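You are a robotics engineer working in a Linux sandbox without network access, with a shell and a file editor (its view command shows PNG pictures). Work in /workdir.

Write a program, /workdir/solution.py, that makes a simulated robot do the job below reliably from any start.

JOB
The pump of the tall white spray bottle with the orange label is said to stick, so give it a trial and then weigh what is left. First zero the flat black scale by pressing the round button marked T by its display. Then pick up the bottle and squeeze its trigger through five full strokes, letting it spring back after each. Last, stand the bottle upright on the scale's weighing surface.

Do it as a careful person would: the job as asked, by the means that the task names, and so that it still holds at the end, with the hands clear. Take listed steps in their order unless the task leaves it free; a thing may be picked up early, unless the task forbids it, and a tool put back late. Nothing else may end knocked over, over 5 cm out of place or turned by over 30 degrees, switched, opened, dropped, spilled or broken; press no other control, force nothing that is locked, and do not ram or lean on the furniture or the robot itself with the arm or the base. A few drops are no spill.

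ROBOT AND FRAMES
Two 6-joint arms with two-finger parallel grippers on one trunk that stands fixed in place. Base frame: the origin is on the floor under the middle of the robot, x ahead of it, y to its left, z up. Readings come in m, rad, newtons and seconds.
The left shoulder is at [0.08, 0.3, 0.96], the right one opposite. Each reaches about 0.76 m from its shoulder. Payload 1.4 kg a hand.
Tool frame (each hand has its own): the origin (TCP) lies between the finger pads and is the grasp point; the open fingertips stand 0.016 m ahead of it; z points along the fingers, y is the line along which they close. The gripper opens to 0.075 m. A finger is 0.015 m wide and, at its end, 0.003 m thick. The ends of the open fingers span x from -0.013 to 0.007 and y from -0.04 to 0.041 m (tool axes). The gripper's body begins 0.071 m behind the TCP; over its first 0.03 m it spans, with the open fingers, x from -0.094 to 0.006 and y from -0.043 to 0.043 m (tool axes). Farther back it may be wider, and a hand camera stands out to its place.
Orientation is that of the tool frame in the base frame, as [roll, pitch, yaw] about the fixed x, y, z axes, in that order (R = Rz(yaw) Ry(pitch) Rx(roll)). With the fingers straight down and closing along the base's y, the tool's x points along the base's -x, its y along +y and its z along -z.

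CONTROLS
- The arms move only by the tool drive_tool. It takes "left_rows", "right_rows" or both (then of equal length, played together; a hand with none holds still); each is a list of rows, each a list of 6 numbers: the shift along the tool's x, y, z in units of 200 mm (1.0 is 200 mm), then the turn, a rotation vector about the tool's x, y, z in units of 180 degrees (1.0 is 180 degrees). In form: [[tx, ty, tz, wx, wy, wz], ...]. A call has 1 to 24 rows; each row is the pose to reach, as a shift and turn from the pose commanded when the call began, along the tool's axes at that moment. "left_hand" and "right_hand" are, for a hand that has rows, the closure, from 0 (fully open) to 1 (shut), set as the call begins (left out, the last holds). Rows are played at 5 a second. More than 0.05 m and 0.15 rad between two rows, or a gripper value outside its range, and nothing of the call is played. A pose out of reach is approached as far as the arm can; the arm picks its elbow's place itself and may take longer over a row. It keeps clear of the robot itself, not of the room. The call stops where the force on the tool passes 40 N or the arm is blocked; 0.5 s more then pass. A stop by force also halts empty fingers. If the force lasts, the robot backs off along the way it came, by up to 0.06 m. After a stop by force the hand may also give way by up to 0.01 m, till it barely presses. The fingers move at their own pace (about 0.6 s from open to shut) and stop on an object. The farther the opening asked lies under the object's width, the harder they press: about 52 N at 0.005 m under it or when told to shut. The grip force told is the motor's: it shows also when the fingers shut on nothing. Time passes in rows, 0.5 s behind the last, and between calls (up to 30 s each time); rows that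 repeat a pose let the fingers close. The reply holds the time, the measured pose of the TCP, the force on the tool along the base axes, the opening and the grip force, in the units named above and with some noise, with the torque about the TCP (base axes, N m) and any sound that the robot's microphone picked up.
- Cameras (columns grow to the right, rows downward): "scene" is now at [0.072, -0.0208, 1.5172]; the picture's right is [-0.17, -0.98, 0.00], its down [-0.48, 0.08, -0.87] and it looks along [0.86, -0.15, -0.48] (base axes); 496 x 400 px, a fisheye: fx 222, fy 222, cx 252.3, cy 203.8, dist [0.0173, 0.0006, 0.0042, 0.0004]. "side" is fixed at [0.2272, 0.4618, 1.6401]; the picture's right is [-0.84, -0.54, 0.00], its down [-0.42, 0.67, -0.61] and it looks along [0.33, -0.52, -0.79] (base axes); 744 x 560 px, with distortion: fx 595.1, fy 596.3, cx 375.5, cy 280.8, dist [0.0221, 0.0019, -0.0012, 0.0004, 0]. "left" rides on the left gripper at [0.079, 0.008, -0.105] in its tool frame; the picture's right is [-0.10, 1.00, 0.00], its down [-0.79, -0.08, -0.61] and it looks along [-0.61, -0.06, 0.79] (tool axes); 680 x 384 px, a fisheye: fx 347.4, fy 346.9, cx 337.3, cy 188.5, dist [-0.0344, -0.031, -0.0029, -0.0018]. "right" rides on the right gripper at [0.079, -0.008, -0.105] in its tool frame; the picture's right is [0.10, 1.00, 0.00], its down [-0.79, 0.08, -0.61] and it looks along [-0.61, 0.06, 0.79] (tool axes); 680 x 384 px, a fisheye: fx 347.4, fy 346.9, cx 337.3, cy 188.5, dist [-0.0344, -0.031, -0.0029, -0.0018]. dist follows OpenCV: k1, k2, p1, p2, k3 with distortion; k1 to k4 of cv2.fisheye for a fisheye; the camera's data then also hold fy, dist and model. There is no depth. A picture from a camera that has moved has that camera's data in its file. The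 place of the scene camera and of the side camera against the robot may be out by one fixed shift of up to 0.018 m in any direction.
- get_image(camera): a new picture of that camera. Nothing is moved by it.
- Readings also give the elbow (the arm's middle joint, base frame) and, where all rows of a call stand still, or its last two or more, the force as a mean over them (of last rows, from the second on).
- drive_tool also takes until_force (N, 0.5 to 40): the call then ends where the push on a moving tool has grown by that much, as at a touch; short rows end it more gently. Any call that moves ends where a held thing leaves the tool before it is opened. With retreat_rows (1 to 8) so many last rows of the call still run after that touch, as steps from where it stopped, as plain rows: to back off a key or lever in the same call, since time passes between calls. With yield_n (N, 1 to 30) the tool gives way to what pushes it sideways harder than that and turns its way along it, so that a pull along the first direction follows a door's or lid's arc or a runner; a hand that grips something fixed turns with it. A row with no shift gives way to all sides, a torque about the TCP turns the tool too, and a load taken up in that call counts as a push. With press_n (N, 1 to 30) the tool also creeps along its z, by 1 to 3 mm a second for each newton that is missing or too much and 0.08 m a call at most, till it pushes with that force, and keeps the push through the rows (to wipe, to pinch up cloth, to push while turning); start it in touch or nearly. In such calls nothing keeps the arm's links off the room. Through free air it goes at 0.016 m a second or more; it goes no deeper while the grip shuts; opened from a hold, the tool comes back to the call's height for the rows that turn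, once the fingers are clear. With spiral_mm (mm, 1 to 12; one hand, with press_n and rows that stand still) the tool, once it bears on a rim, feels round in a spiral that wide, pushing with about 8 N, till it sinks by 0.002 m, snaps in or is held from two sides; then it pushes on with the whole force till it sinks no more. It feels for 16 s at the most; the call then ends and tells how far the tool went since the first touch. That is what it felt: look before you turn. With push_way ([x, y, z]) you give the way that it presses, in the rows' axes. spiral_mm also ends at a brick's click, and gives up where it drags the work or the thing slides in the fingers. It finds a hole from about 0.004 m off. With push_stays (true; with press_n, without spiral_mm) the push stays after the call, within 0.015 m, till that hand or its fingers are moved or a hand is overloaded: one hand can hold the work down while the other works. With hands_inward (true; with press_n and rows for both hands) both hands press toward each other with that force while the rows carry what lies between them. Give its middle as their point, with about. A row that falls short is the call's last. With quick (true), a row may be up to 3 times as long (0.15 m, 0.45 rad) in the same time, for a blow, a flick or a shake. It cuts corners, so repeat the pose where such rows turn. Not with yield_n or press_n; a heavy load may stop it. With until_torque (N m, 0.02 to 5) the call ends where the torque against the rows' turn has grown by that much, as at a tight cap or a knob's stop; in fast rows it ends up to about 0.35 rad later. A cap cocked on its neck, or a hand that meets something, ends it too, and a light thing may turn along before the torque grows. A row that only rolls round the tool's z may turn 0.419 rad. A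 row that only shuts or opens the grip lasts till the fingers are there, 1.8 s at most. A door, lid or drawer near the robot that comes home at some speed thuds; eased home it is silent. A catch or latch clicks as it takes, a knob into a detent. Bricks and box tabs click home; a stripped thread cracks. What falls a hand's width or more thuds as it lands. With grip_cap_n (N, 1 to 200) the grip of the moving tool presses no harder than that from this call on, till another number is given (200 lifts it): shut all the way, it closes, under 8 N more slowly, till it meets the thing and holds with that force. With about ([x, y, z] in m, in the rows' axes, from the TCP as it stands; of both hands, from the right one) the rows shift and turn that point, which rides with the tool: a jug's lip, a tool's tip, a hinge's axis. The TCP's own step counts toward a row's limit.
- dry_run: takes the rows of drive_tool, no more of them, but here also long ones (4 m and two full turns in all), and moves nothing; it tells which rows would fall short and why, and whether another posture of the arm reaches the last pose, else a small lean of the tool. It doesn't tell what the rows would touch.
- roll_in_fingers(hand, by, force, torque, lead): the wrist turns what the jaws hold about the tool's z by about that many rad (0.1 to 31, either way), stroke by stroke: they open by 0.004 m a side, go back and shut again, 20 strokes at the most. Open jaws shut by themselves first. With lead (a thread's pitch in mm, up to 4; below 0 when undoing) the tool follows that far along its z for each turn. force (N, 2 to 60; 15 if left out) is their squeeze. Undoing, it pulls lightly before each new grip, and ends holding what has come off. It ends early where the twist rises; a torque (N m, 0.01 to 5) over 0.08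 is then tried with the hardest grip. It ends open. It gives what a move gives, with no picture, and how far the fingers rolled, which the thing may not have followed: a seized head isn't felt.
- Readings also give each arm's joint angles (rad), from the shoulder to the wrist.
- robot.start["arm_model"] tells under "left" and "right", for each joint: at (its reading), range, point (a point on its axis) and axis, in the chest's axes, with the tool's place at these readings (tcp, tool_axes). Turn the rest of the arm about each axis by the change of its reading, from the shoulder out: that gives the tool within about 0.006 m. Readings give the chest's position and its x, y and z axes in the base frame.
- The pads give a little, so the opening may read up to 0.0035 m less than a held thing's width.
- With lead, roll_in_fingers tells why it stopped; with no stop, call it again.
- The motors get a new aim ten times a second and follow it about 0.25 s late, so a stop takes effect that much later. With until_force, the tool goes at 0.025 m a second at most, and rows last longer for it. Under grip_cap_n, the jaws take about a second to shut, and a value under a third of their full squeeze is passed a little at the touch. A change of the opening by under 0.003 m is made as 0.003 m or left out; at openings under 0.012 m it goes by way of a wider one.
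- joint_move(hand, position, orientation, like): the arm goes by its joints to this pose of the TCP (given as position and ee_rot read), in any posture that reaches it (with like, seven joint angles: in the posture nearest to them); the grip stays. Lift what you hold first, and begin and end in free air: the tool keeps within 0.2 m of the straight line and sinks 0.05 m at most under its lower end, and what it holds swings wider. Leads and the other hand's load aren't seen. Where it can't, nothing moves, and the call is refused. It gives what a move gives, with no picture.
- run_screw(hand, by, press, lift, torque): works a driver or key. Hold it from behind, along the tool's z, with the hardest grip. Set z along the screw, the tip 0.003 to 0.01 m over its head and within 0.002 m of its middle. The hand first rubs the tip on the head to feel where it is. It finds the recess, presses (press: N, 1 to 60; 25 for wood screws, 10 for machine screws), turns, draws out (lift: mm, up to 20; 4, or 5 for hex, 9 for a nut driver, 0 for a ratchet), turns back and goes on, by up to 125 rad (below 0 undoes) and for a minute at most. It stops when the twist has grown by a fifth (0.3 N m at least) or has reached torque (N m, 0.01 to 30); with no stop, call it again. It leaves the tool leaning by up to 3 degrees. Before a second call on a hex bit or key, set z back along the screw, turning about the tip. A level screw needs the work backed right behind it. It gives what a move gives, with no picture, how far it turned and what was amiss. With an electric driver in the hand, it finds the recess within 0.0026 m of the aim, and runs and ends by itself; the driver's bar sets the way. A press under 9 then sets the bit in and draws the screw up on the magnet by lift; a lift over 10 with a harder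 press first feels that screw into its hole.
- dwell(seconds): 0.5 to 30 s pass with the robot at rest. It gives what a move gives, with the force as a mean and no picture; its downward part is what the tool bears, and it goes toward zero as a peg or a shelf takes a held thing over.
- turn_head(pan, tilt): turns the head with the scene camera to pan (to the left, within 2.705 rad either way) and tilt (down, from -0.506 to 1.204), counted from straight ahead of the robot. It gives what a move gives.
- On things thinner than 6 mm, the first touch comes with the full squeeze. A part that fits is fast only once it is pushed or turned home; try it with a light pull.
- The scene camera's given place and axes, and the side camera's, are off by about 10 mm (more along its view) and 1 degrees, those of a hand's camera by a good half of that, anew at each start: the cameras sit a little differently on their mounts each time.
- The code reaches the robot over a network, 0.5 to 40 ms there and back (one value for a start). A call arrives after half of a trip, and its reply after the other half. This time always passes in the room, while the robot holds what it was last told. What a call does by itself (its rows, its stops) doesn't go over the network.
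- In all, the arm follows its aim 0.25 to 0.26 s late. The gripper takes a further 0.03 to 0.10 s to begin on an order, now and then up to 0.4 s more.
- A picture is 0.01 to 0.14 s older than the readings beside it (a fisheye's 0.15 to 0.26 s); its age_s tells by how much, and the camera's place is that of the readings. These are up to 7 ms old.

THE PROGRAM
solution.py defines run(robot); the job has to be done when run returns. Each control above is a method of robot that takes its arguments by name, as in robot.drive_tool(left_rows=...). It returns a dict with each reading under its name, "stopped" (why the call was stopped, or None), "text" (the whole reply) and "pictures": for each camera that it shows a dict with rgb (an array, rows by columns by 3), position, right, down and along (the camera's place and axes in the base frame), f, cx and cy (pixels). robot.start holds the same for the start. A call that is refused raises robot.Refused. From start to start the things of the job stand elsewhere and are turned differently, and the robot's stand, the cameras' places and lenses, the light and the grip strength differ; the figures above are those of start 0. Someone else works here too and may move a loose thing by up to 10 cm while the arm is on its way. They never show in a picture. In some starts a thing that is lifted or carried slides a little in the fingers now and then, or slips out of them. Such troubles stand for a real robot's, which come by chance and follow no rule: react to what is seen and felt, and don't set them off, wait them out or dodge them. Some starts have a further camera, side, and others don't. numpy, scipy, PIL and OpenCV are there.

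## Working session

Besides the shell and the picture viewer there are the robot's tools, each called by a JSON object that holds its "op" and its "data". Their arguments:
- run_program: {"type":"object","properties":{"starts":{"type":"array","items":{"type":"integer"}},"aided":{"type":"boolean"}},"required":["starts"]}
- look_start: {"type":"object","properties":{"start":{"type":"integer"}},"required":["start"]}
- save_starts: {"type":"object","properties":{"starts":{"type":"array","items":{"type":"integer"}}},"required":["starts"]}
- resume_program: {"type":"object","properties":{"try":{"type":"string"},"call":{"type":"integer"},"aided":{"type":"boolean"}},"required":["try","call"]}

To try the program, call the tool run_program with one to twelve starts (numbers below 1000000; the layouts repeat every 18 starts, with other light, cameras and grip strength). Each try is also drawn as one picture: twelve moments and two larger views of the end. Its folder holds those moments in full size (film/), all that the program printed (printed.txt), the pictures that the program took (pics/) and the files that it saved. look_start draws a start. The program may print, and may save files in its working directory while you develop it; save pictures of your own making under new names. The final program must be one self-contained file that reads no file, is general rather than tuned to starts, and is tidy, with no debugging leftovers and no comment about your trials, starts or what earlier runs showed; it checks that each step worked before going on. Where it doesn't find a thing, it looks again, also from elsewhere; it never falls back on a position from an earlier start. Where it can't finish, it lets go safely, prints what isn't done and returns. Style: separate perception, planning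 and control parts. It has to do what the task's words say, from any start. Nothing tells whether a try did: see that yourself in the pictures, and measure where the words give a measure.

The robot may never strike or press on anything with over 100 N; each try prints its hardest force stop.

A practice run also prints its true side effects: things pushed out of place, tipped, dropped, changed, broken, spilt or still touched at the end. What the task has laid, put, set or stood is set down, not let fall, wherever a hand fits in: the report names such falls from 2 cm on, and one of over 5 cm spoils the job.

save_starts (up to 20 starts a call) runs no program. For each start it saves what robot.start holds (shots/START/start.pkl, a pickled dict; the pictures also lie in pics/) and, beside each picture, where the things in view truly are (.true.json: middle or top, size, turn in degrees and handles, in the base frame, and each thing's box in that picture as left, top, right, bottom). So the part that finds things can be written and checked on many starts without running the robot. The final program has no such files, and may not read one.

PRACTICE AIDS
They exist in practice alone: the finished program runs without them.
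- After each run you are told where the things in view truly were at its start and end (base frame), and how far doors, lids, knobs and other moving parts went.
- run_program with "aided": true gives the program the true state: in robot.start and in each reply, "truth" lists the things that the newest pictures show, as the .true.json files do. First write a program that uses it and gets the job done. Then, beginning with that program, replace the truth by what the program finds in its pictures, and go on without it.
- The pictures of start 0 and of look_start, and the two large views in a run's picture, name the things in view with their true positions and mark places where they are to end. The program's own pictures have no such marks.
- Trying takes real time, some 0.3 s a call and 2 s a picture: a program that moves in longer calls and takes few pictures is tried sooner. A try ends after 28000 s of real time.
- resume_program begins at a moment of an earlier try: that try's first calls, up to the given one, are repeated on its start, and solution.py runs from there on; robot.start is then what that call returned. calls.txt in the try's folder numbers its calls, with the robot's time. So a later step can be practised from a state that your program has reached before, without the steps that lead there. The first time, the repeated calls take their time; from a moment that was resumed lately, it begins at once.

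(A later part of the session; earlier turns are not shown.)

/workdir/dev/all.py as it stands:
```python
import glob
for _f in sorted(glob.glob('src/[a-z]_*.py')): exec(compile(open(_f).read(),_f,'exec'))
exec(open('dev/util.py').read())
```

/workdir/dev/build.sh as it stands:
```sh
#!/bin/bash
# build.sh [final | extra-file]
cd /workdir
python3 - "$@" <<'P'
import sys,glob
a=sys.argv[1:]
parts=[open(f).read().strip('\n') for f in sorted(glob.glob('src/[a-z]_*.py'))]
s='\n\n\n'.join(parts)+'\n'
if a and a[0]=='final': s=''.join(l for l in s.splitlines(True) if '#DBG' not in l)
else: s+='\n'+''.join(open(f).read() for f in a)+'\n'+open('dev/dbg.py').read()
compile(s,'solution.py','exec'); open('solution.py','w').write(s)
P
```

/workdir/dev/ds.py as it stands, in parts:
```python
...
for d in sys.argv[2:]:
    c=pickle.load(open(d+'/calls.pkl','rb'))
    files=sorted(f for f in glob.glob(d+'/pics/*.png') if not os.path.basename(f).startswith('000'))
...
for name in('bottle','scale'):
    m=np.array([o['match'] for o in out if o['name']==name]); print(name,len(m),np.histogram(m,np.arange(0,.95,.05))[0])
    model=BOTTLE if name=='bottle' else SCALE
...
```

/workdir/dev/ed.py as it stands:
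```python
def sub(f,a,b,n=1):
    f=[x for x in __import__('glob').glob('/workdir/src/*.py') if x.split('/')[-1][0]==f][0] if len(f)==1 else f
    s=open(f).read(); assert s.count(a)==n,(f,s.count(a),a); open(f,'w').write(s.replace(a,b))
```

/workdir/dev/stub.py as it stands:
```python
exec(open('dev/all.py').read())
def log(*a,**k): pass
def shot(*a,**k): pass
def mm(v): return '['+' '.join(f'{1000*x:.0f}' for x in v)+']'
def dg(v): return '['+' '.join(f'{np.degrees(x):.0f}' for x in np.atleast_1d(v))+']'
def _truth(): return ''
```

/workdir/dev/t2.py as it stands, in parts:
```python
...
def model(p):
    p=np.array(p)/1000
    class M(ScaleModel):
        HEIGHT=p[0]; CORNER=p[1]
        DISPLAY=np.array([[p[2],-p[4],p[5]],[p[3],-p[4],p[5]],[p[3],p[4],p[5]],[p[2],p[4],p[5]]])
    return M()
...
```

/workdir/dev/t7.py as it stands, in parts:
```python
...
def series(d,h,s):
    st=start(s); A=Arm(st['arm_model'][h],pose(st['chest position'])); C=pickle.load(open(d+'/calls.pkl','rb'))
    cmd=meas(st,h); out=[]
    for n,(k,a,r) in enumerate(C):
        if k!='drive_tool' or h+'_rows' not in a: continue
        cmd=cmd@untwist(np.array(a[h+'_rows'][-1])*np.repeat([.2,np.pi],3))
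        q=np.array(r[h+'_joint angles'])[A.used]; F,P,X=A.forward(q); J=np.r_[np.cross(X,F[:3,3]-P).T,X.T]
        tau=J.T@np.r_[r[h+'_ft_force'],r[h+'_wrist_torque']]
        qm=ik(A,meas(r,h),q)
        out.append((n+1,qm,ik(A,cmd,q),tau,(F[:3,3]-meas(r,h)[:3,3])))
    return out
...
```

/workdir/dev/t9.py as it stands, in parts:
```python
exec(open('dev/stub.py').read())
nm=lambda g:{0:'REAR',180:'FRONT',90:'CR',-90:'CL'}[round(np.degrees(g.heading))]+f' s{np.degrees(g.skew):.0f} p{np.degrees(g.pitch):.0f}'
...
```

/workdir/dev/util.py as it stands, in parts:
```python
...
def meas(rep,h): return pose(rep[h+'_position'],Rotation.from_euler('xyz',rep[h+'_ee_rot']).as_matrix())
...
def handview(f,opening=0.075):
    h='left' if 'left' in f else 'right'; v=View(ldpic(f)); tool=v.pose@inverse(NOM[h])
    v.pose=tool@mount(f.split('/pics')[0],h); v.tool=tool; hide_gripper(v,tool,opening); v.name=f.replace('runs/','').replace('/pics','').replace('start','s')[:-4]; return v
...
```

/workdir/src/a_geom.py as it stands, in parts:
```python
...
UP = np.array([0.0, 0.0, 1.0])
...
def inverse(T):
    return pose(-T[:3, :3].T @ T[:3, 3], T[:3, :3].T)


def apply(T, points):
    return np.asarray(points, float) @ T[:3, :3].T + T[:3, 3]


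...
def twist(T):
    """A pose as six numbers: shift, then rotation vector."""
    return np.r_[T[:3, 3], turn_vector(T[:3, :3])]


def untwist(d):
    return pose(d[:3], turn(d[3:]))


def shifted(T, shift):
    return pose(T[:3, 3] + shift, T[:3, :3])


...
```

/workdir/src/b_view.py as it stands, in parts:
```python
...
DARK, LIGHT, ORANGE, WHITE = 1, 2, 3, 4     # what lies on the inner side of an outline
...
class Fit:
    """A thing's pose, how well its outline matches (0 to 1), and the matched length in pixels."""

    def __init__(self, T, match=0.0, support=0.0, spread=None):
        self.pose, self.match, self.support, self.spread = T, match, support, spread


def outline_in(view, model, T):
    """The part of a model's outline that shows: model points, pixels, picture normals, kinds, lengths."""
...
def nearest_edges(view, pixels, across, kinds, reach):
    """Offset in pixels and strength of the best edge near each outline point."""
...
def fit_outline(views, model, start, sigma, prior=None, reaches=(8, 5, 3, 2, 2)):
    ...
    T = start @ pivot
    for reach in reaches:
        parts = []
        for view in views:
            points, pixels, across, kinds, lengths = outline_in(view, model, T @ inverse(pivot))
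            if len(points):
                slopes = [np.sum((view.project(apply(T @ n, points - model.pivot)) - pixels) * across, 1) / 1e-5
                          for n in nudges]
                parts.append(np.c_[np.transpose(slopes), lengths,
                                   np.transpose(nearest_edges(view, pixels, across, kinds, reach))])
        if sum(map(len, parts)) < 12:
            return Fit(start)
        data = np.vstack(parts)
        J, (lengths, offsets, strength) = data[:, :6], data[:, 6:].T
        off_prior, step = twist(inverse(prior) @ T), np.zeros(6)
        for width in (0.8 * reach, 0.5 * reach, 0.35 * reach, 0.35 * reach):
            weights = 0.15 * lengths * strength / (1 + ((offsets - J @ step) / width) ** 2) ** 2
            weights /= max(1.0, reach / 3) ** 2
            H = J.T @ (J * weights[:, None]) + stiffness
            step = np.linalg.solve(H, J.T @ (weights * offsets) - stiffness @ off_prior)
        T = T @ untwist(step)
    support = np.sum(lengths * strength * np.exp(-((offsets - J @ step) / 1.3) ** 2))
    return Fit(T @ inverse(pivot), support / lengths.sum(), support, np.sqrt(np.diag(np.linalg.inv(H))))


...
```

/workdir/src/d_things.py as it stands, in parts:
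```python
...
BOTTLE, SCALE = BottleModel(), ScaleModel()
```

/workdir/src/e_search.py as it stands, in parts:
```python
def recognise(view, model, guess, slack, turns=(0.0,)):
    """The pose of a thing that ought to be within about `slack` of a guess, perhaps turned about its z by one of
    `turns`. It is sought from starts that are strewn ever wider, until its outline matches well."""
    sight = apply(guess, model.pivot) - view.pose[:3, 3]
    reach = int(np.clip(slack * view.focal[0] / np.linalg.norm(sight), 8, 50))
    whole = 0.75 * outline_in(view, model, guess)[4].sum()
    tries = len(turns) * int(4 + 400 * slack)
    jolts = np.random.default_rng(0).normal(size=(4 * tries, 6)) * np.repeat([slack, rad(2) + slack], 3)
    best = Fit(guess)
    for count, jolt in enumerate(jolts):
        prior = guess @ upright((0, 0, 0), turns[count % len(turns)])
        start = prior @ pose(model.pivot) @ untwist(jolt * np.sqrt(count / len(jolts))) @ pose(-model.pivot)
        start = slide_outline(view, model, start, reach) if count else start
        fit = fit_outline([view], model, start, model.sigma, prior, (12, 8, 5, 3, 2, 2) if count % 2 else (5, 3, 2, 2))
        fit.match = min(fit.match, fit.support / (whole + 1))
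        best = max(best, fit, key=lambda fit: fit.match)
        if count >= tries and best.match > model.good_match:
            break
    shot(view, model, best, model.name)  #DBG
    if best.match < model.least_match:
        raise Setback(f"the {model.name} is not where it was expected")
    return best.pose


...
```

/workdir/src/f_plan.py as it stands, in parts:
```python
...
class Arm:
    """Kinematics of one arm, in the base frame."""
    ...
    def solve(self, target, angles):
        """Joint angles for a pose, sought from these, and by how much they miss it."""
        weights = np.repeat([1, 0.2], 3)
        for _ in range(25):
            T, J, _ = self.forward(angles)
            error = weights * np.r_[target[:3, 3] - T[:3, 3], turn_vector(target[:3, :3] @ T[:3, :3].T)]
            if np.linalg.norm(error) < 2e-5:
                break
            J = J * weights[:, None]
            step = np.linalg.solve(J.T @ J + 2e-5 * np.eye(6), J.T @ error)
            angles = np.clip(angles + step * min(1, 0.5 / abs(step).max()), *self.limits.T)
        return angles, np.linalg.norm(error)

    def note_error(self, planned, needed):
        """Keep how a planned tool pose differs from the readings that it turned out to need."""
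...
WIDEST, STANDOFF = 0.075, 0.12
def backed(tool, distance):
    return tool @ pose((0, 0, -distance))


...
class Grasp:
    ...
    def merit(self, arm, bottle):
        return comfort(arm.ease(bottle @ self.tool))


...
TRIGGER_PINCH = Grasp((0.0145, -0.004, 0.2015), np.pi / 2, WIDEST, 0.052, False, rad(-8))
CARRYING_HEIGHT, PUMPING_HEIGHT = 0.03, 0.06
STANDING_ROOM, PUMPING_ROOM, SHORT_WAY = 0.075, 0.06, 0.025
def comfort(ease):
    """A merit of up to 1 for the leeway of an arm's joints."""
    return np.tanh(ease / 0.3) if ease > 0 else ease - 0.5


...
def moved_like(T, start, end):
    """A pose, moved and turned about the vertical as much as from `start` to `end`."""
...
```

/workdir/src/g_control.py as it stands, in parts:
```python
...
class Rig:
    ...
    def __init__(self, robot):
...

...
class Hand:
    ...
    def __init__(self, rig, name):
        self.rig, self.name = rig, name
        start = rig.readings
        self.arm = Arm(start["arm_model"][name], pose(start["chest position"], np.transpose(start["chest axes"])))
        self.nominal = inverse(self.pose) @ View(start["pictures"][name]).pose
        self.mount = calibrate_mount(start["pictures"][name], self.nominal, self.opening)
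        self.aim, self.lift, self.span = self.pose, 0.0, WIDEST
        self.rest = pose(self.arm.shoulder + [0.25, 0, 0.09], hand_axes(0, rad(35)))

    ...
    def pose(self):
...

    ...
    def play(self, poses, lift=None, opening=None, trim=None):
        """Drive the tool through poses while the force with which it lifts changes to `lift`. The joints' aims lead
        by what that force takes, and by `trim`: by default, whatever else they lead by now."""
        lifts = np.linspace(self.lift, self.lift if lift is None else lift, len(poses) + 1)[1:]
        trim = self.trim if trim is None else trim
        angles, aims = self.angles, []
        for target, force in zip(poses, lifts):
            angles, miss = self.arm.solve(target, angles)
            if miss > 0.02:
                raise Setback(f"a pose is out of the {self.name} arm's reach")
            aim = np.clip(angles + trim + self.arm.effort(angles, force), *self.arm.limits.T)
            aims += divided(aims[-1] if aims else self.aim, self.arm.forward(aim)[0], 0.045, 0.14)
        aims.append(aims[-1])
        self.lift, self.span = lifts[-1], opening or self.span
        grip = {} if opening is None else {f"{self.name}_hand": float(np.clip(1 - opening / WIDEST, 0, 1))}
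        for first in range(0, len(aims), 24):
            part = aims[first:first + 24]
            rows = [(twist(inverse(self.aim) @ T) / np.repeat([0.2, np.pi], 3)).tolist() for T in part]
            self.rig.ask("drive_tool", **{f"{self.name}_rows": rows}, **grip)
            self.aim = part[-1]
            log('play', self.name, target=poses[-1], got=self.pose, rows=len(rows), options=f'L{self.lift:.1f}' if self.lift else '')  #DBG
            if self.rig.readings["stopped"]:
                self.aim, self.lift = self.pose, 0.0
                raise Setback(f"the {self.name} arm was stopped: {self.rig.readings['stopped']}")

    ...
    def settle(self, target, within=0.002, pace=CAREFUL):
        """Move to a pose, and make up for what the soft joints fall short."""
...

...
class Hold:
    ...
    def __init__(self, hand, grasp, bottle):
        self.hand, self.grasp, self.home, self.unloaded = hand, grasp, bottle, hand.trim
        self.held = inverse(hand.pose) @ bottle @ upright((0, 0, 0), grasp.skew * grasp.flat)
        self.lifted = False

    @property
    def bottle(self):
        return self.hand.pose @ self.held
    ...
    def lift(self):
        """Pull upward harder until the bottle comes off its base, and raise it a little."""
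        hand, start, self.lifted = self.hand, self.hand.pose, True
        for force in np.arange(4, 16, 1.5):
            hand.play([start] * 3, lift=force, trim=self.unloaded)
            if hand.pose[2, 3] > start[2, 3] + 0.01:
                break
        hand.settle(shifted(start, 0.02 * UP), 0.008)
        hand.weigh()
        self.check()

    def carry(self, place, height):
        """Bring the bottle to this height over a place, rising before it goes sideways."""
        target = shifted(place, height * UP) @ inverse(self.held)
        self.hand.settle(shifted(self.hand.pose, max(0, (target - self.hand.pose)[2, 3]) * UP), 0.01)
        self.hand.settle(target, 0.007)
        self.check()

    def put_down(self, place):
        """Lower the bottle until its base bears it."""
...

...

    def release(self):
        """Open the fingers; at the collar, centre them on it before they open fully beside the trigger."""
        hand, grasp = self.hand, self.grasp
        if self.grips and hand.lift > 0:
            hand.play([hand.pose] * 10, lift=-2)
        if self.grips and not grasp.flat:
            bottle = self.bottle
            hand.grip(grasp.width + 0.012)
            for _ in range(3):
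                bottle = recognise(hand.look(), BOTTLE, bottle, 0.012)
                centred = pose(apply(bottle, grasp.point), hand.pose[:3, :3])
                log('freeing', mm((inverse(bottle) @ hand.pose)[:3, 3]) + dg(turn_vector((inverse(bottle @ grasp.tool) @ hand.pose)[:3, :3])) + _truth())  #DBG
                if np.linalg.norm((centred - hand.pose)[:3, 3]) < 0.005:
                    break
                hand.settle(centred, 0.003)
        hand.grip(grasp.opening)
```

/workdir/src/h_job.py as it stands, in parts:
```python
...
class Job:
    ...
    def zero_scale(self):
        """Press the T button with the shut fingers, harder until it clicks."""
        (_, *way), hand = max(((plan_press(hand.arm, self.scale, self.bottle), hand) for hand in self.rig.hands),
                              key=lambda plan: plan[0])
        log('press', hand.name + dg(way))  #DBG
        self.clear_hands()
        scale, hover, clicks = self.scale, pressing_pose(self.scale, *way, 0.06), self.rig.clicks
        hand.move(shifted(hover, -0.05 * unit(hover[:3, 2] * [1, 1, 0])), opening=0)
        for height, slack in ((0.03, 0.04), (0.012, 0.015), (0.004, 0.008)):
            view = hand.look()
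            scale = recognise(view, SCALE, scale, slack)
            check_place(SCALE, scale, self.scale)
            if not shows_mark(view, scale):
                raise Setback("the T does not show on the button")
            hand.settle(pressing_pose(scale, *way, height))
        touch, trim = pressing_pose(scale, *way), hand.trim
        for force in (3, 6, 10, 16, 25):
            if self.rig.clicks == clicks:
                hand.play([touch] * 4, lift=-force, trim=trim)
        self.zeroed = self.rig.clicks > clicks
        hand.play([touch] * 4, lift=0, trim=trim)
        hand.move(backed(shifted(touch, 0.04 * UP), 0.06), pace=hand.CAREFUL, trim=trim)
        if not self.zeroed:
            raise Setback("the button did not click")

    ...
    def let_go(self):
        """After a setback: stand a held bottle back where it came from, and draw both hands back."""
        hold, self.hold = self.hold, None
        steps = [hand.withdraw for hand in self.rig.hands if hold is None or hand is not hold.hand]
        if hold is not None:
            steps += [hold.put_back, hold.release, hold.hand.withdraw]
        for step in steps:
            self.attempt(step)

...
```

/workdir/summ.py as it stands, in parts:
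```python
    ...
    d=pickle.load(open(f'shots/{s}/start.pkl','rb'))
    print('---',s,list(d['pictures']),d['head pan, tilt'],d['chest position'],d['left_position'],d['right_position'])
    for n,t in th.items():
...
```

View /workdir/v/a.png

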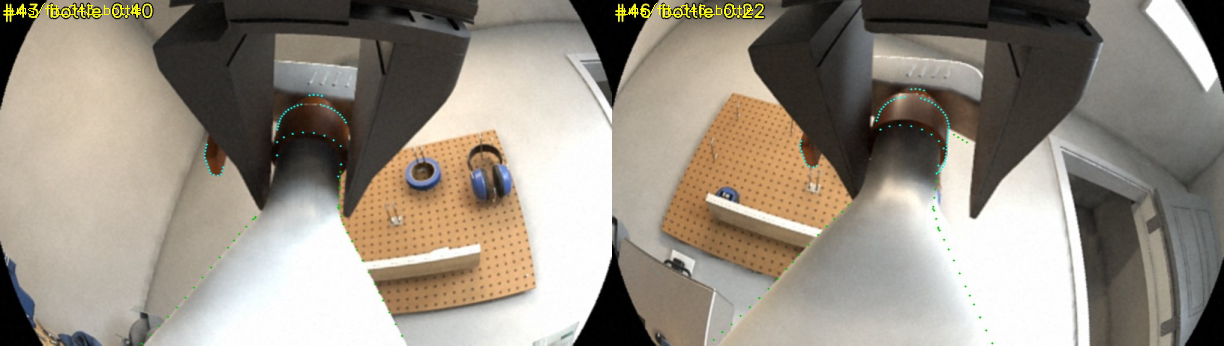

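```bash
cd /workdir && cat > dev/t13.py <<'P'
# lead of the aim over the measured pose, per call
exec(open('dev/stub.py').read())
for d in sys.argv[1:]:
    c=pickle.load(open(d+'/calls.pkl','rb')); st=c[0][2]
    aim={h:meas(st,h) for h in('left','right')}; A={h:Arm(st['arm_model'][h],pose(st['chest position'])) for h in aim}; prev=st; rows=[]
    for n,(k,a,r) in enumerate(c):
        if k=='drive_tool':
            for h in aim:
                if h+'_rows' in a:
                    R=np.array(a[h+'_rows'])*np.repeat([.2,np.pi],3); new=aim[h]@untwist(R[-1]); m=meas(r,h)
                    q=A[h].solve(m,np.array(r[h+'_joint angles'])[A[h].used])[0]; qa=A[h].solve(new,q)[0]
                    rows.append((np.linalg.norm((new-m)[:3,3]),n,h[0],len(R),mm([np.linalg.norm((new-aim[h])[:3,3]),np.linalg.norm((m-meas(prev,h))[:3,3])]),dg(np.linalg.norm(twist(inverse(m)@new)[3:])),np.round(qa-q,2),(r['stopped'] or '')[-60:][:22]))
                    aim[h]=m if r['stopped'] else new
        if 't' in r and 'left_position' in r: prev=r
    print(d)
    for x in sorted(rows,key=lambda x:-x[0])[:4]+[x for x in rows if x[-1]]: print(f'  {1000*x[0]:.0f}',*x[1:])
P
python3 dev/t13.py runs/010_start* runs/009_start[047]; python3 - <<'P'
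import pickle
c=pickle.load(open('/workdir/runs/010_start7/calls.pkl','rb'))
import numpy as np
for n in (49,50): print(np.round(np.array(c[n][1]['right_rows'])*[200,200,200,180,180,180],1)); 
print(c[50][2]['text'][:400], c[49][2]['t'],c[50][2]['t'])
P
```

```text
runs/010_start13
  131 113 l 3 [25 8] [19] [-0.   -0.08 -0.07 -0.18 -0.01  0.01] 
  128 114 l 3 [17 20] [19] [-0.   -0.08 -0.07 -0.19 -0.    0.  ] 
  120 110 l 17 [38 16] [18] [-0.   -0.08 -0.05 -0.19 -0.    0.  ] 
  114 111 l 2 [9 4] [17] [-0.01 -0.08 -0.04 -0.19 -0.01  0.01] 
runs/010_start4
  130 117 l 3 [18 14] [19] [ 0.   -0.08 -0.07 -0.19  0.    0.  ] 
  126 201 l 4 [36 33] [16] [ 0.   -0.06 -0.14 -0.08  0.    0.  ] 
  125 115 l 4 [21 8] [20] [ 0.   -0.07 -0.06 -0.21  0.    0.  ] 
  123 199 l 4 [21 7] [17] [ 0.   -0.08 -0.1  -0.11 -0.    0.  ] 
runs/010_start7
  136 129 l 4 [36 28] [19] [-0.   -0.1  -0.05 -0.19 -0.01  0.01] 
  135 130 l 2 [8 8] [19] [-0.   -0.09 -0.05 -0.19 -0.    0.01] 
  127 127 l 8 [23 24] [18] [-0.   -0.1  -0.02 -0.2  -0.01  0.01] 
  126 124 l 4 [22 9] [19] [ 0.   -0.08 -0.04 -0.2  -0.01  0.01] 
  117 50 r 2 [11 9] [19] [-0.   -0.08 -0.06 -0.18 -0.02 -0.  ]  arm was blocked; the 
runs/009_start0
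  134 102 l 4 [21 8] [21] [ 0.   -0.08 -0.06 -0.22 -0.   -0.  ] 
  125 162 l 4 [21 5] [19] [ 0.   -0.07 -0.06 -0.21 -0.01 -0.  ] 
  125 258 l 4 [21 6] [19] [ 0.   -0.07 -0.06 -0.2   0.   -0.  ] 
  124 223 l 2 [8 9] [19] [ 0.   -0.08 -0.04 -0.2   0.    0.  ] 
  9 103 l 3 [16 142] [1] [ 0.   -0.01 -0.   -0.01 -0.01 -0.  ] ng left the tool; the 
  11 131 l 4 [21 152] [1] [ 0.    0.01  0.02 -0.    0.   -0.  ] ng left the tool; the 
runs/009_start4
  178 23 l 5 [63 10] [33] [-0.01  0.16  0.11  0.31  0.02 -0.  ] 
  131 70 l 4 [23 5] [20] [ 0.   -0.07 -0.07 -0.2   0.    0.  ] 
  125 22 l 5 [44 3] [22] [-0.    0.11  0.08  0.2   0.02 -0.  ] 
  114 69 l 4 [23 1] [17] [ 0.   -0.06 -0.06 -0.18  0.    0.  ] 
runs/009_start7
  151 291 l 6 [39 27] [20] [ 0.   -0.1  -0.08 -0.17  0.01 -0.  ] 
  149 284 l 4 [23 3] [21] [ 0.   -0.11 -0.04 -0.21  0.01  0.  ] 
  148 285 l 4 [23 24] [21] [ 0.   -0.1  -0.05 -0.22  0.01 -0.  ] 
  141 292 l 5 [51 60] [19] [ 0.   -0.1  -0.04 -0.2   0.01 -0.  ] 
[[ -5.7   0.3   1.3   0.   -0.9   0.4]
 [-11.4   0.5   2.5   0.   -1.8   0.8]
 [-17.1   0.7   3.7   0.   -2.8   1.3]
 [-17.1   0.7   3.7   0.   -2.8   1.3]]
[[-7.8  1.2  7.9  0.5  1.8 -0.8]
 [-7.8  1.2  7.9  0.5  1.8 -0.8]]
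t: 79.2
left_position: [0.3296, 0.3009, 1.0575]
left_ee_rot: [3.131, 0.993, 3.138]
left_ft_force: [0.5, -0.1, -0.4]
left_wrist_torque: [0.03, 0.02, 0.01]
left_opening: 0.075
left_grip_force: 0.1
left_joint angles: [0.003, -0.705, 0.0, 2.257, 0.597, 1.581, 0.0]
left_elbow: [-0.0911, 0.3, 1.161]
right_position: [0.6197, -0.1461, 1.1392]
right_ee_rot: [0.164, 1.304, 0.102]
right_ft_force: [-1.5, -0.6 77.8 79.2
```

```bash
cd /workdir && sed -i 's/    for x in sorted(rows.*/    for x in rows:\n        if x[0]>0.075 and int(x[4].strip("[]").split()[1])<=3: print(f"  {1000*x[0]:.0f}",*x[1:6],x[7])/' dev/t13.py && python3 dev/t13.py runs/010_start* runs/009_start[0478] runs/008* runs/007* | paste -sd' ' | sed 's/runs/\nruns/g' | cut -c1-900; grep -l blocked runs/*/log.txt; python3 - <<'P'
import pickle
c=pickle.load(open('/workdir/runs/010_start7/calls.pkl','rb'))
for n in (48,49,50): print(c[n][2]['right_joint angles'],c[n][2]['right_position'],c[n][2]['right_ee_rot'], c[n][2]['right_ft_force'])
print(c[50][2]['text'][-420:])
P
```

```text
runs/010_start13 
runs/010_start4   81 52 r 4 [15 1] [15]    93 113 l 4 [21 1] [15]    112 114 l 4 [21 2] [18]    90 197 l 4 [21 1] [12]    109 198 l 4 [21 2] [15]  
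runs/010_start7   85 48 r 4 [18 1] [15]    87 81 r 4 [19 1] [15]    94 122 l 4 [22 1] [15]    114 123 l 4 [22 3] [18]  
runs/009_start0   86 99 l 4 [21 1] [14]    106 100 l 4 [21 1] [17]    86 128 l 4 [21 1] [14]    106 129 l 4 [21 1] [17]    90 160 l 4 [21 1] [14]    110 161 l 4 [21 1] [17]    89 256 l 4 [21 1] [14]    109 257 l 4 [21 1] [17]  
runs/009_start4   85 21 l 5 [30 2] [15]    125 22 l 5 [44 3] [22]    93 68 l 4 [22 1] [14]    114 69 l 4 [23 1] [17]    91 114 l 4 [18 1] [15]    82 117 l 2 [12 3] [14]    98 124 l 2 [0 1] [16]    90 163 l 4 [18 2] [15]    83 166 l 2 [10 3] [14]  
runs/009_start7   75 45 r 4 [18 1] [13]    92 46 r 4 [18 1] [16]    91 79 l 4 [22 1] [14]    112 80 l 4 [22 1] [17]    92 112 l 4 [22 1] [14]    113 113 l 4 [22 2] [17]    93 154 l 4 [22 2] [14]    114 155 l 4 [22 1] [18]    94 187 l 4 [22 1] [15]    115 188 l 4 [22 1] [18]    96 225 l 4 [22 1] [15]    117 226 l 4 [22 1] [18]    87 281 l 4 [23 1] [12]    108 282 l 4 [23 1] [15]    130 283 l 4 [23 1] [18]    149 284 l 4 [23 3] [21]    133 293 l 2 [10 2] [19]  
runs/009_start8   75 42 r 4 [17 1] [13]    91 43 r 4 [17 1] [16]    84 78 r 4 [16 1] [15]    91 117 l 4 [22 1] [14]    112 118 l 4 [22 2] [18]  
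runs/008_start2   81 33 r 11 [0 0] [15]    78 47 r 11 [0 0] [14]    76 57 r 4 [13 3] [15]    80 61 r 11 [0 1] [14]    80 63 r 6 [0 0] [14]    80 64 r 6 [0 0] [14]    80 65 r 6 [0 0] [14]    79 66 r 6 [0 0] [14]    80 67 r 6 [0 0] [14]    79 68 r 6 [0 0] [14]    77 69 r 6 [0 3] [14]  
runs/008_start3   79 27 r 4 [18 1] [13]    96 28 r 4 [18 1] [16]    92 56 r 4 [18 1] [16]    115 59 r 3 [3 2] [18]    114 61 r 11 [0 1] [18]    103 63 r 2 [11 2] [17]    92 70 r 4 [19 1] [16]    115 75 r 11 [0 1] [18]    103 77 r 3 [14 3] [17]    94 78 r 2 [11 3] [16]    88 79 r 2 [9 3] [16]    85 80 r 2 [6 3] [15]    92 86 r 4 [18 1] [16]    113 91 r 11 [0 0] [18]    113 93 r 6 [0 1] [18]    112 94 r 6 [0 1] [18]    112 95 r 6 [0 1] [18]    111 96 r 6 [0 0] [18]    111 97 r 6 [0 0] [18]    111 98 r 6 [0 1] [18]    110 99 r 6 [0 1] [18]  
runs/008_start5   85 28 r 4 [20 1] [14]    103 29 r 4 [20 1] [17]    121 32 r 3 [5 3] [19]    120 34 r 11 [0 1] [18]    108 36 r 3 [15 3] [18]    85 42 r 4 [19 1] [14]    103 43 r 4 [20 1] [17]    110 47 r 11 [0 0] [17]    85 55 r 4 [19 1] [14]    103 56 r 4 [20 1] [17]    119 59 r 3 [5 2] [18]    118 61 r 11 [0 1] [18]    118 63 r 6 [0 0] [18]    118 64 r 6 [0 0] [18]    117 65 r 6 [0 1] [18]    117 66 r 6 [0 1] [18]    116 67 r 6 [0 0] [18]    115 68 r 6 [0 1] [18]    114 69 r 6 [0 1] [17]  
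runs/007_start0 
runs/007_start1   88 132 l 4 [22 1] [14]    108 133 l 4 [22 2] [17] 
runs/010_start7/log.txt
[0.398, 0.363, 0.0, 1.836, -0.963, 2.009, -0.094] [0.616, -0.1465, 1.1428] [0.164, 1.265, 0.11] [0.4, -0.4, -5.9]
[0.398, 0.363, 0.0, 1.834, -0.979, 2.009, -0.091] [0.6155, -0.1467, 1.1475] [0.193, 1.246, 0.139] [1.4, -0.3, -7.9]
[0.4, 0.367, 0.0, 1.808, -0.895, 2.019, -0.086] [0.6197, -0.1461, 1.1392] [0.164, 1.304, 0.102] [-1.5, -0.6, -1.2]
_joint angles: [0.4, 0.367, 0.0, 1.808, -0.895, 2.019, -0.086]
right_elbow: [0.165, -0.2559, 1.2071]
right joints allow a turn about the tool's z of: [2.094, -1.92]
chest position: [-0.0002, 0.0001, 0.9601]
chest axes: [[1.0, 0.0, 0.0001], [0.0, 1.0, 0.0], [-0.0001, 0.0, 1.0]]
head pan, tilt: [-0.033, 0.819]
stops so far: 1
stopped in row 2 (right hand): the arm was blocked; the commanded pose is now the measured one
```

```bash
cd /workdir && python3 dev/ds.py dev/ds2.pkl runs/010_start* >/dev/null; cat > dev/t14.py <<'P'
exec(open('dev/stub.py').read())
D=pickle.load(open('dev/ds1.pkl','rb'))[::3]+pickle.load(open('dev/ds2.pkl','rb')); rng=np.random.default_rng(int(sys.argv[1]))
last=[None]
def shot(v,m,f,t): last[0]=f
def parts(v,T):
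    p,px,ac,k,l=outline_in(v,BOTTLE,T)
    if len(p)<5: return [0,1,0,1]
    o,s=nearest_edges(v,px,ac,k,2); w=l*s*np.exp(-(o/1.3)**2)
    return [w[k==ORANGE].sum(),l[k==ORANGE].sum(),w[k==WHITE].sum(),l[k==WHITE].sum()]
out=[]
for o in [o for o in D if o['name']=='bottle' and o['match']>.21][int(sys.argv[1])::2]:
    v=handview(o['f'],o['op'])
    try: T=recognise(v,BOTTLE,o['T'],0.004)
    except Setback: T=last[0].pose
    d=np.linalg.norm(v.pose[:3,3]-apply(T,BOTTLE.pivot)); out.append((1,d,last[0].match,*parts(v,T),v.name))
    a=rng.uniform(0,7); G=shifted(T,rng.uniform(.05,.1)*np.array([np.cos(a),np.sin(a),0]))
    try: F=recognise(v,BOTTLE,G,0.012)
    except Setback: F=last[0].pose
    if np.linalg.norm(apply(F,BOTTLE.pivot)-apply(T,BOTTLE.pivot))>.025: out.append((0,d,last[0].match,*parts(v,F),v.name))
pickle.dump(out,open(f'/tmp/o{sys.argv[1]}.pkl','wb'))
P
(python3 dev/t14.py 0 & python3 dev/t14.py 1; wait); python3 - <<'P'
import pickle,numpy as np
np.set_printoptions(precision=2,suppress=True,linewidth=200)
O=pickle.load(open('/tmp/o0.pkl','rb'))+pickle.load(open('/tmp/o1.pkl','rb')); A=np.array([o[:7] for o in O],float); t=A[:,0]==1
print(t.sum(),(~t).sum())
print('match',np.sort(A[t,2])[:8],np.sort(A[~t,2])[-8:])
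for w in (1,.5,.3,0):
    m=(A[:,3]+w*A[:,5])/(A[:,4]+w*A[:,6]+15); print(w,np.sort(m[t])[:8],np.median(m[t]).round(2),np.sort(m[~t])[-8:])
P
```

```text
240 227
match [0.22 0.29 0.29 0.3  0.31 0.31 0.31 0.31] [0.28 0.28 0.28 0.3  0.31 0.31 0.36 0.37]
1 [0.22 0.28 0.28 0.29 0.29 0.3  0.3  0.31] 0.4 [0.27 0.27 0.27 0.27 0.27 0.29 0.29 0.31]
0.5 [0.23 0.24 0.25 0.25 0.26 0.26 0.27 0.28] 0.4 [0.26 0.26 0.26 0.26 0.26 0.28 0.28 0.31]
0.3 [0.2  0.21 0.21 0.22 0.23 0.24 0.25 0.27] 0.39 [0.25 0.25 0.26 0.26 0.26 0.27 0.27 0.32]
0 [0.03 0.09 0.12 0.15 0.18 0.19 0.2  0.21] 0.38 [0.25 0.25 0.25 0.26 0.26 0.29 0.29 0.35]
```

```bash
cd /workdir && python3 - <<'P'
import pickle,numpy as np
O=pickle.load(open('/tmp/o0.pkl','rb'))+pickle.load(open('/tmp/o1.pkl','rb'))
F=sorted([o for o in O if not o[0]],key=lambda o:-o[2]); print(np.histogram([o[2] for o in F],[0,.1,.15,.2,.225,.25,.275,.3,.5])[0])
for o in F[:14]: print(f'd{1000*o[1]:.0f} m{o[2]:.2f} or {o[3]:.0f}/{o[4]:.0f} wh {o[5]:.0f}/{o[6]:.0f}',o[7])
T=sorted([o for o in O if o[0]],key=lambda o:o[2]);print()
for o in T[:8]: print(f'd{1000*o[1]:.0f} m{o[2]:.2f} or {o[3]:.0f}/{o[4]:.0f} wh {o[5]:.0f}/{o[6]:.0f}',o[7])
for lo,hi in((0,.115),(.115,.16),(.16,.21),(.21,.3),(.3,1)):
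    a=np.array([o[2] for o in T if lo<o[1]<hi]); b=np.array([o[2] for o in F if lo<o[1]<hi]); print(lo,hi,len(a),a.min().round(2),np.median(a).round(2),'false',np.sort(b)[-3:].round(2))
P
```

```text
[45 92 43 17 13  8  5  4]
d143 m0.37 or 0/0 wh 143/581 009_s4/095_left
d126 m0.36 or 0/0 wh 139/504 010_s13/053_right
d131 m0.31 or 0/6 wh 133/467 010_s7/201_right
d236 m0.31 or 57/148 wh 34/147 006_s0/082_left
d356 m0.30 or 116/435 wh 155/478 010_s13/182_right
d144 m0.28 or 0/0 wh 135/519 009_s8/100_right
d157 m0.28 or 25/177 wh 99/262 010_s7/130_left
d143 m0.28 or 0/0 wh 122/501 009_s4/187_left
d340 m0.28 or 87/331 wh 142/516 009_s8/078_right
d352 m0.27 or 74/306 wh 146/505 009_s0/300_right
d206 m0.27 or 0/64 wh 54/142 010_s4/210_left
d325 m0.27 or 148/554 wh 172/632 010_s7/159_right
d109 m0.26 or 0/154 wh 144/497 006_s0/091_left
d108 m0.26 or 0/0 wh 48/660 010_s7/093_right

d121 m0.22 or 83/318 wh 99/506 010_s13/057_right
d136 m0.29 or 43/332 wh 257/725 010_s13/087_left
d140 m0.29 or 57/362 wh 259/753 010_s13/083_left
d134 m0.30 or 67/355 wh 254/729 010_s13/098_left
d132 m0.31 or 83/265 wh 132/463 010_s4/097_right
d343 m0.31 or 83/340 wh 182/535 010_s4/208_left
d128 m0.31 or 68/331 wh 186/487 010_s4/094_right
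d353 m0.31 or 80/323 wh 194/548 010_s4/117_left
0 0.115 52 0.34 0.41 false [0.23 0.26 0.26]
0.115 0.16 84 0.22 0.38 false [0.31 0.36 0.37]
0.16 0.21 26 0.36 0.46 false [0.23 0.23 0.27]
0.21 0.3 20 0.39 0.47 false [0.22 0.24 0.31]
0.3 1 58 0.31 0.46 false [0.27 0.28 0.3 ]
```

```bash
cd /workdir && python3 - <<'P'
exec(open('/workdir/dev/ed.py').read())
sub('b','''np.c_[np.transpose(slopes), lengths,
''','''np.c_[np.transpose(slopes), kinds, lengths,
''')
sub('b','J, (lengths, offsets, strength) = data','J, (kinds, lengths, offsets, strength) = data')
sub('b','''    support = np.sum(lengths * strength * np.exp(-((offsets - J @ step) / 1.3) ** 2))
    return Fit(T @ inverse(pivot), support / lengths.sum(), support, np.sqrt(np.diag(np.linalg.inv(H))))
''','''    matched = lengths * strength * np.exp(-((offsets - J @ step) / 1.3) ** 2)
    support = min(matched.sum(), 12 * matched[kinds != WHITE].sum())     # white edges alone could be anything
    return Fit(T @ inverse(pivot), support / lengths.sum(), support)
''')
sub('b','''    def __init__(self, T, match=0.0, support=0.0, spread=None):
        self.pose, self.match, self.support, self.spread = T, match, support, spread''','''    def __init__(self, T, match=0.0, support=0.0):
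        self.pose, self.match, self.support = T, match, support''')
sub('e','''    if best.match < model.least_match:
''','''    as_guessed = np.linalg.norm(apply(best.pose, model.pivot) - apply(guess, model.pivot)) < 0.008
    if best.match < model.least_match * (0.7 if as_guessed else 1):
''')
# IK with joints that rest on their limits
sub('f','''            J = J * weights[:, None]
            step = np.linalg.solve(J.T @ J + 2e-5 * np.eye(6), J.T @ error)
            angles = np.clip(angles + step * min(1, 0.5 / abs(step).max()), *self.limits.T)
''','''            J = J * weights[:, None]
            urge = J.T @ error
            J[:, np.where(urge > 0, angles >= self.limits[:, 1], angles <= self.limits[:, 0])] = 0
            step = np.linalg.solve(J.T @ J + 2e-5 * np.eye(6), J.T @ error)
            angles = np.clip(angles + step * min(1, 0.5 / (abs(step).max() + 1e-9)), *self.limits.T)
''')
sub('f','''        return comfort(arm.ease(bottle @ self.tool))
''','''        tool = bottle @ self.tool
        ease = arm.ease(tool)
        return comfort(min(ease, arm.ease(backed(tool, STANDOFF)) + 0.12) if ease > 0 else ease)
''')
sub('f','CARRYING_HEIGHT, PUMPING_HEIGHT = 0.03, 0.06','CARRYING_HEIGHT, PUMPING_HEIGHT = 0.03, 0.07')
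sub('g','''            if miss > 0.02:
''','''            if miss > 0.03:
''')
sub('g','start[2, 3] + 0.01:','start[2, 3] + 0.014:')
sub('g','''        hand.settle(shifted(start, 0.02 * UP), 0.008)
''','''        hand.settle(shifted(start, 0.025 * UP), 0.01)
''')
sub('g','''        self.lifted = False

    @property
    def bottle''','''        self.base = None    # while the bottle is lifted: the nearest place where it can be stood

    @property
    def bottle''')
sub('g','hand, start, self.lifted = self.hand, self.hand.pose, True','hand, start, self.base = self.hand, self.hand.pose, self.home')
sub('g','''        self.hand.settle(target, 0.007)
''','''        self.hand.settle(target, 0.007)
        self.base = place
''')
s=open('src/g_control.py').read()
i,j=s.index('        self.lifted = False\n\n    def put_back'),s.index('    def release')
s=s[:i]+'''        self.base = None

    def put_back(self):
        """Stand a lifted bottle on the nearest safe place, whichever way it points now."""
        if self.base is not None and self.grips:
            place = moved_like(self.base, self.base, pose(self.base[:3, 3], self.bottle[:3, :3]))
            if np.linalg.norm((self.bottle - place)[:2, 3]) > 0.03:
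                self.hand.settle(shifted(place, (CARRYING_HEIGHT + SCALE.HEIGHT) * UP) @ inverse(self.held), 0.01)
            self.put_down(place)

'''+s[j:]
open('src/g_control.py','w').write(s)
sub('h','''            if self.rig.clicks == clicks:
                hand.play([touch] * 4, lift=-force, trim=trim)
        self.zeroed = self.rig.clicks > clicks
''','''            if self.rig.clicks == clicks:
                hand.play([touch] * 4, lift=-force, trim=trim)
        self.zeroed = self.rig.clicks > clicks
        hand.play([touch] * 4, lift=hand.lift - 3, trim=trim)
''')
sub('h','''"""After a setback: stand a held bottle back where it came from, and draw both hands back."""''','''"""After a setback: stand a lifted bottle on a safe place, and draw both hands back."""''')
P
sed -i 's/    m=np.array(\[o/    m=np.array([0]+[o/' dev/ds.py; dev/build.sh; (python3 dev/t9.py 0 > /tmp/p1.txt & python3 dev/t9.py 1 > /tmp/p2.txt; wait); sort -n /tmp/p1.txt /tmp/p2.txt | cut -d'|' -f2
```

```text
 N-98 R:CR s0 p0 e0.78>-38 L:REAR s0 p-10 e0.65 5s
 N74 R:CL s0 p0 e0.77>54 R:REAR s-10 p0 e0.66=>-16 L:REAR s0 p-10 e0.53 7s
 N156 R:CL s0 p0 e0.40>66 R:REAR s-10 p0 e0.61=>-4 L:REAR s0 p-10 e0.58 7s
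 N-4 R:REAR s0 p0 e0.80=>-4 L:REAR s0 p-10 e0.58 5s
 N-147 R:FRONT s0 p0 e0.88=>-137 L:CR s-10 p0 e0.66>-77 L:REAR s0 p-10 e0.53 7s
 N18 R:REAR s0 p0 e0.72=>-2 L:REAR s0 p-10 e0.67 5s
 N-29 R:REAR s0 p0 e0.59=>-9 L:REAR s0 p-10 e0.53 5s
 N-5 R:REAR s0 p0 e0.68=>-25 L:REAR s0 p-10 e0.46 5s
 N161 R:FRONT s0 p0 e0.68=>-109 R:CR s0 p0 e0.59>-39 L:REAR s0 p-10 e0.57 7s
 N43 R:REAR s0 p0 e0.76>-17 L:REAR s0 p-10 e0.56 5s
 N29 R:REAR s0 p0 e0.70=>-21 L:REAR s0 p-10 e0.45 5s
 N-170 L:CR s0 p0 e0.55>-90 R:CR s0 p0 e0.84>-40 L:REAR s0 p-10 e0.74 7s
 N-11 R:REAR s0 p-10 e0.61=>-21 L:REAR s0 p-10 e0.41 5s
 N116 R:CL s10 p0 e0.84>66 R:REAR s-10 p0 e0.73>-4 L:REAR s0 p-10 e0.63 7s
 N153 R:FRONT s0 p0 e0.78=>-117 R:CR s10 p0 e0.64>-57 L:REAR s0 p-10 e0.60 7s
 N28 R:REAR s0 p0 e0.84=>-22 L:REAR s0 p-10 e0.47 5s
 N-179 L:CR s10 p0 e0.48>-99 R:CR s0 p0 e0.77>-39 L:REAR s0 p-10 e0.68 7s
 N5 R:REAR s0 p-10 e0.38=>-15 L:REAR s0 p-10 e0.40 5s
```

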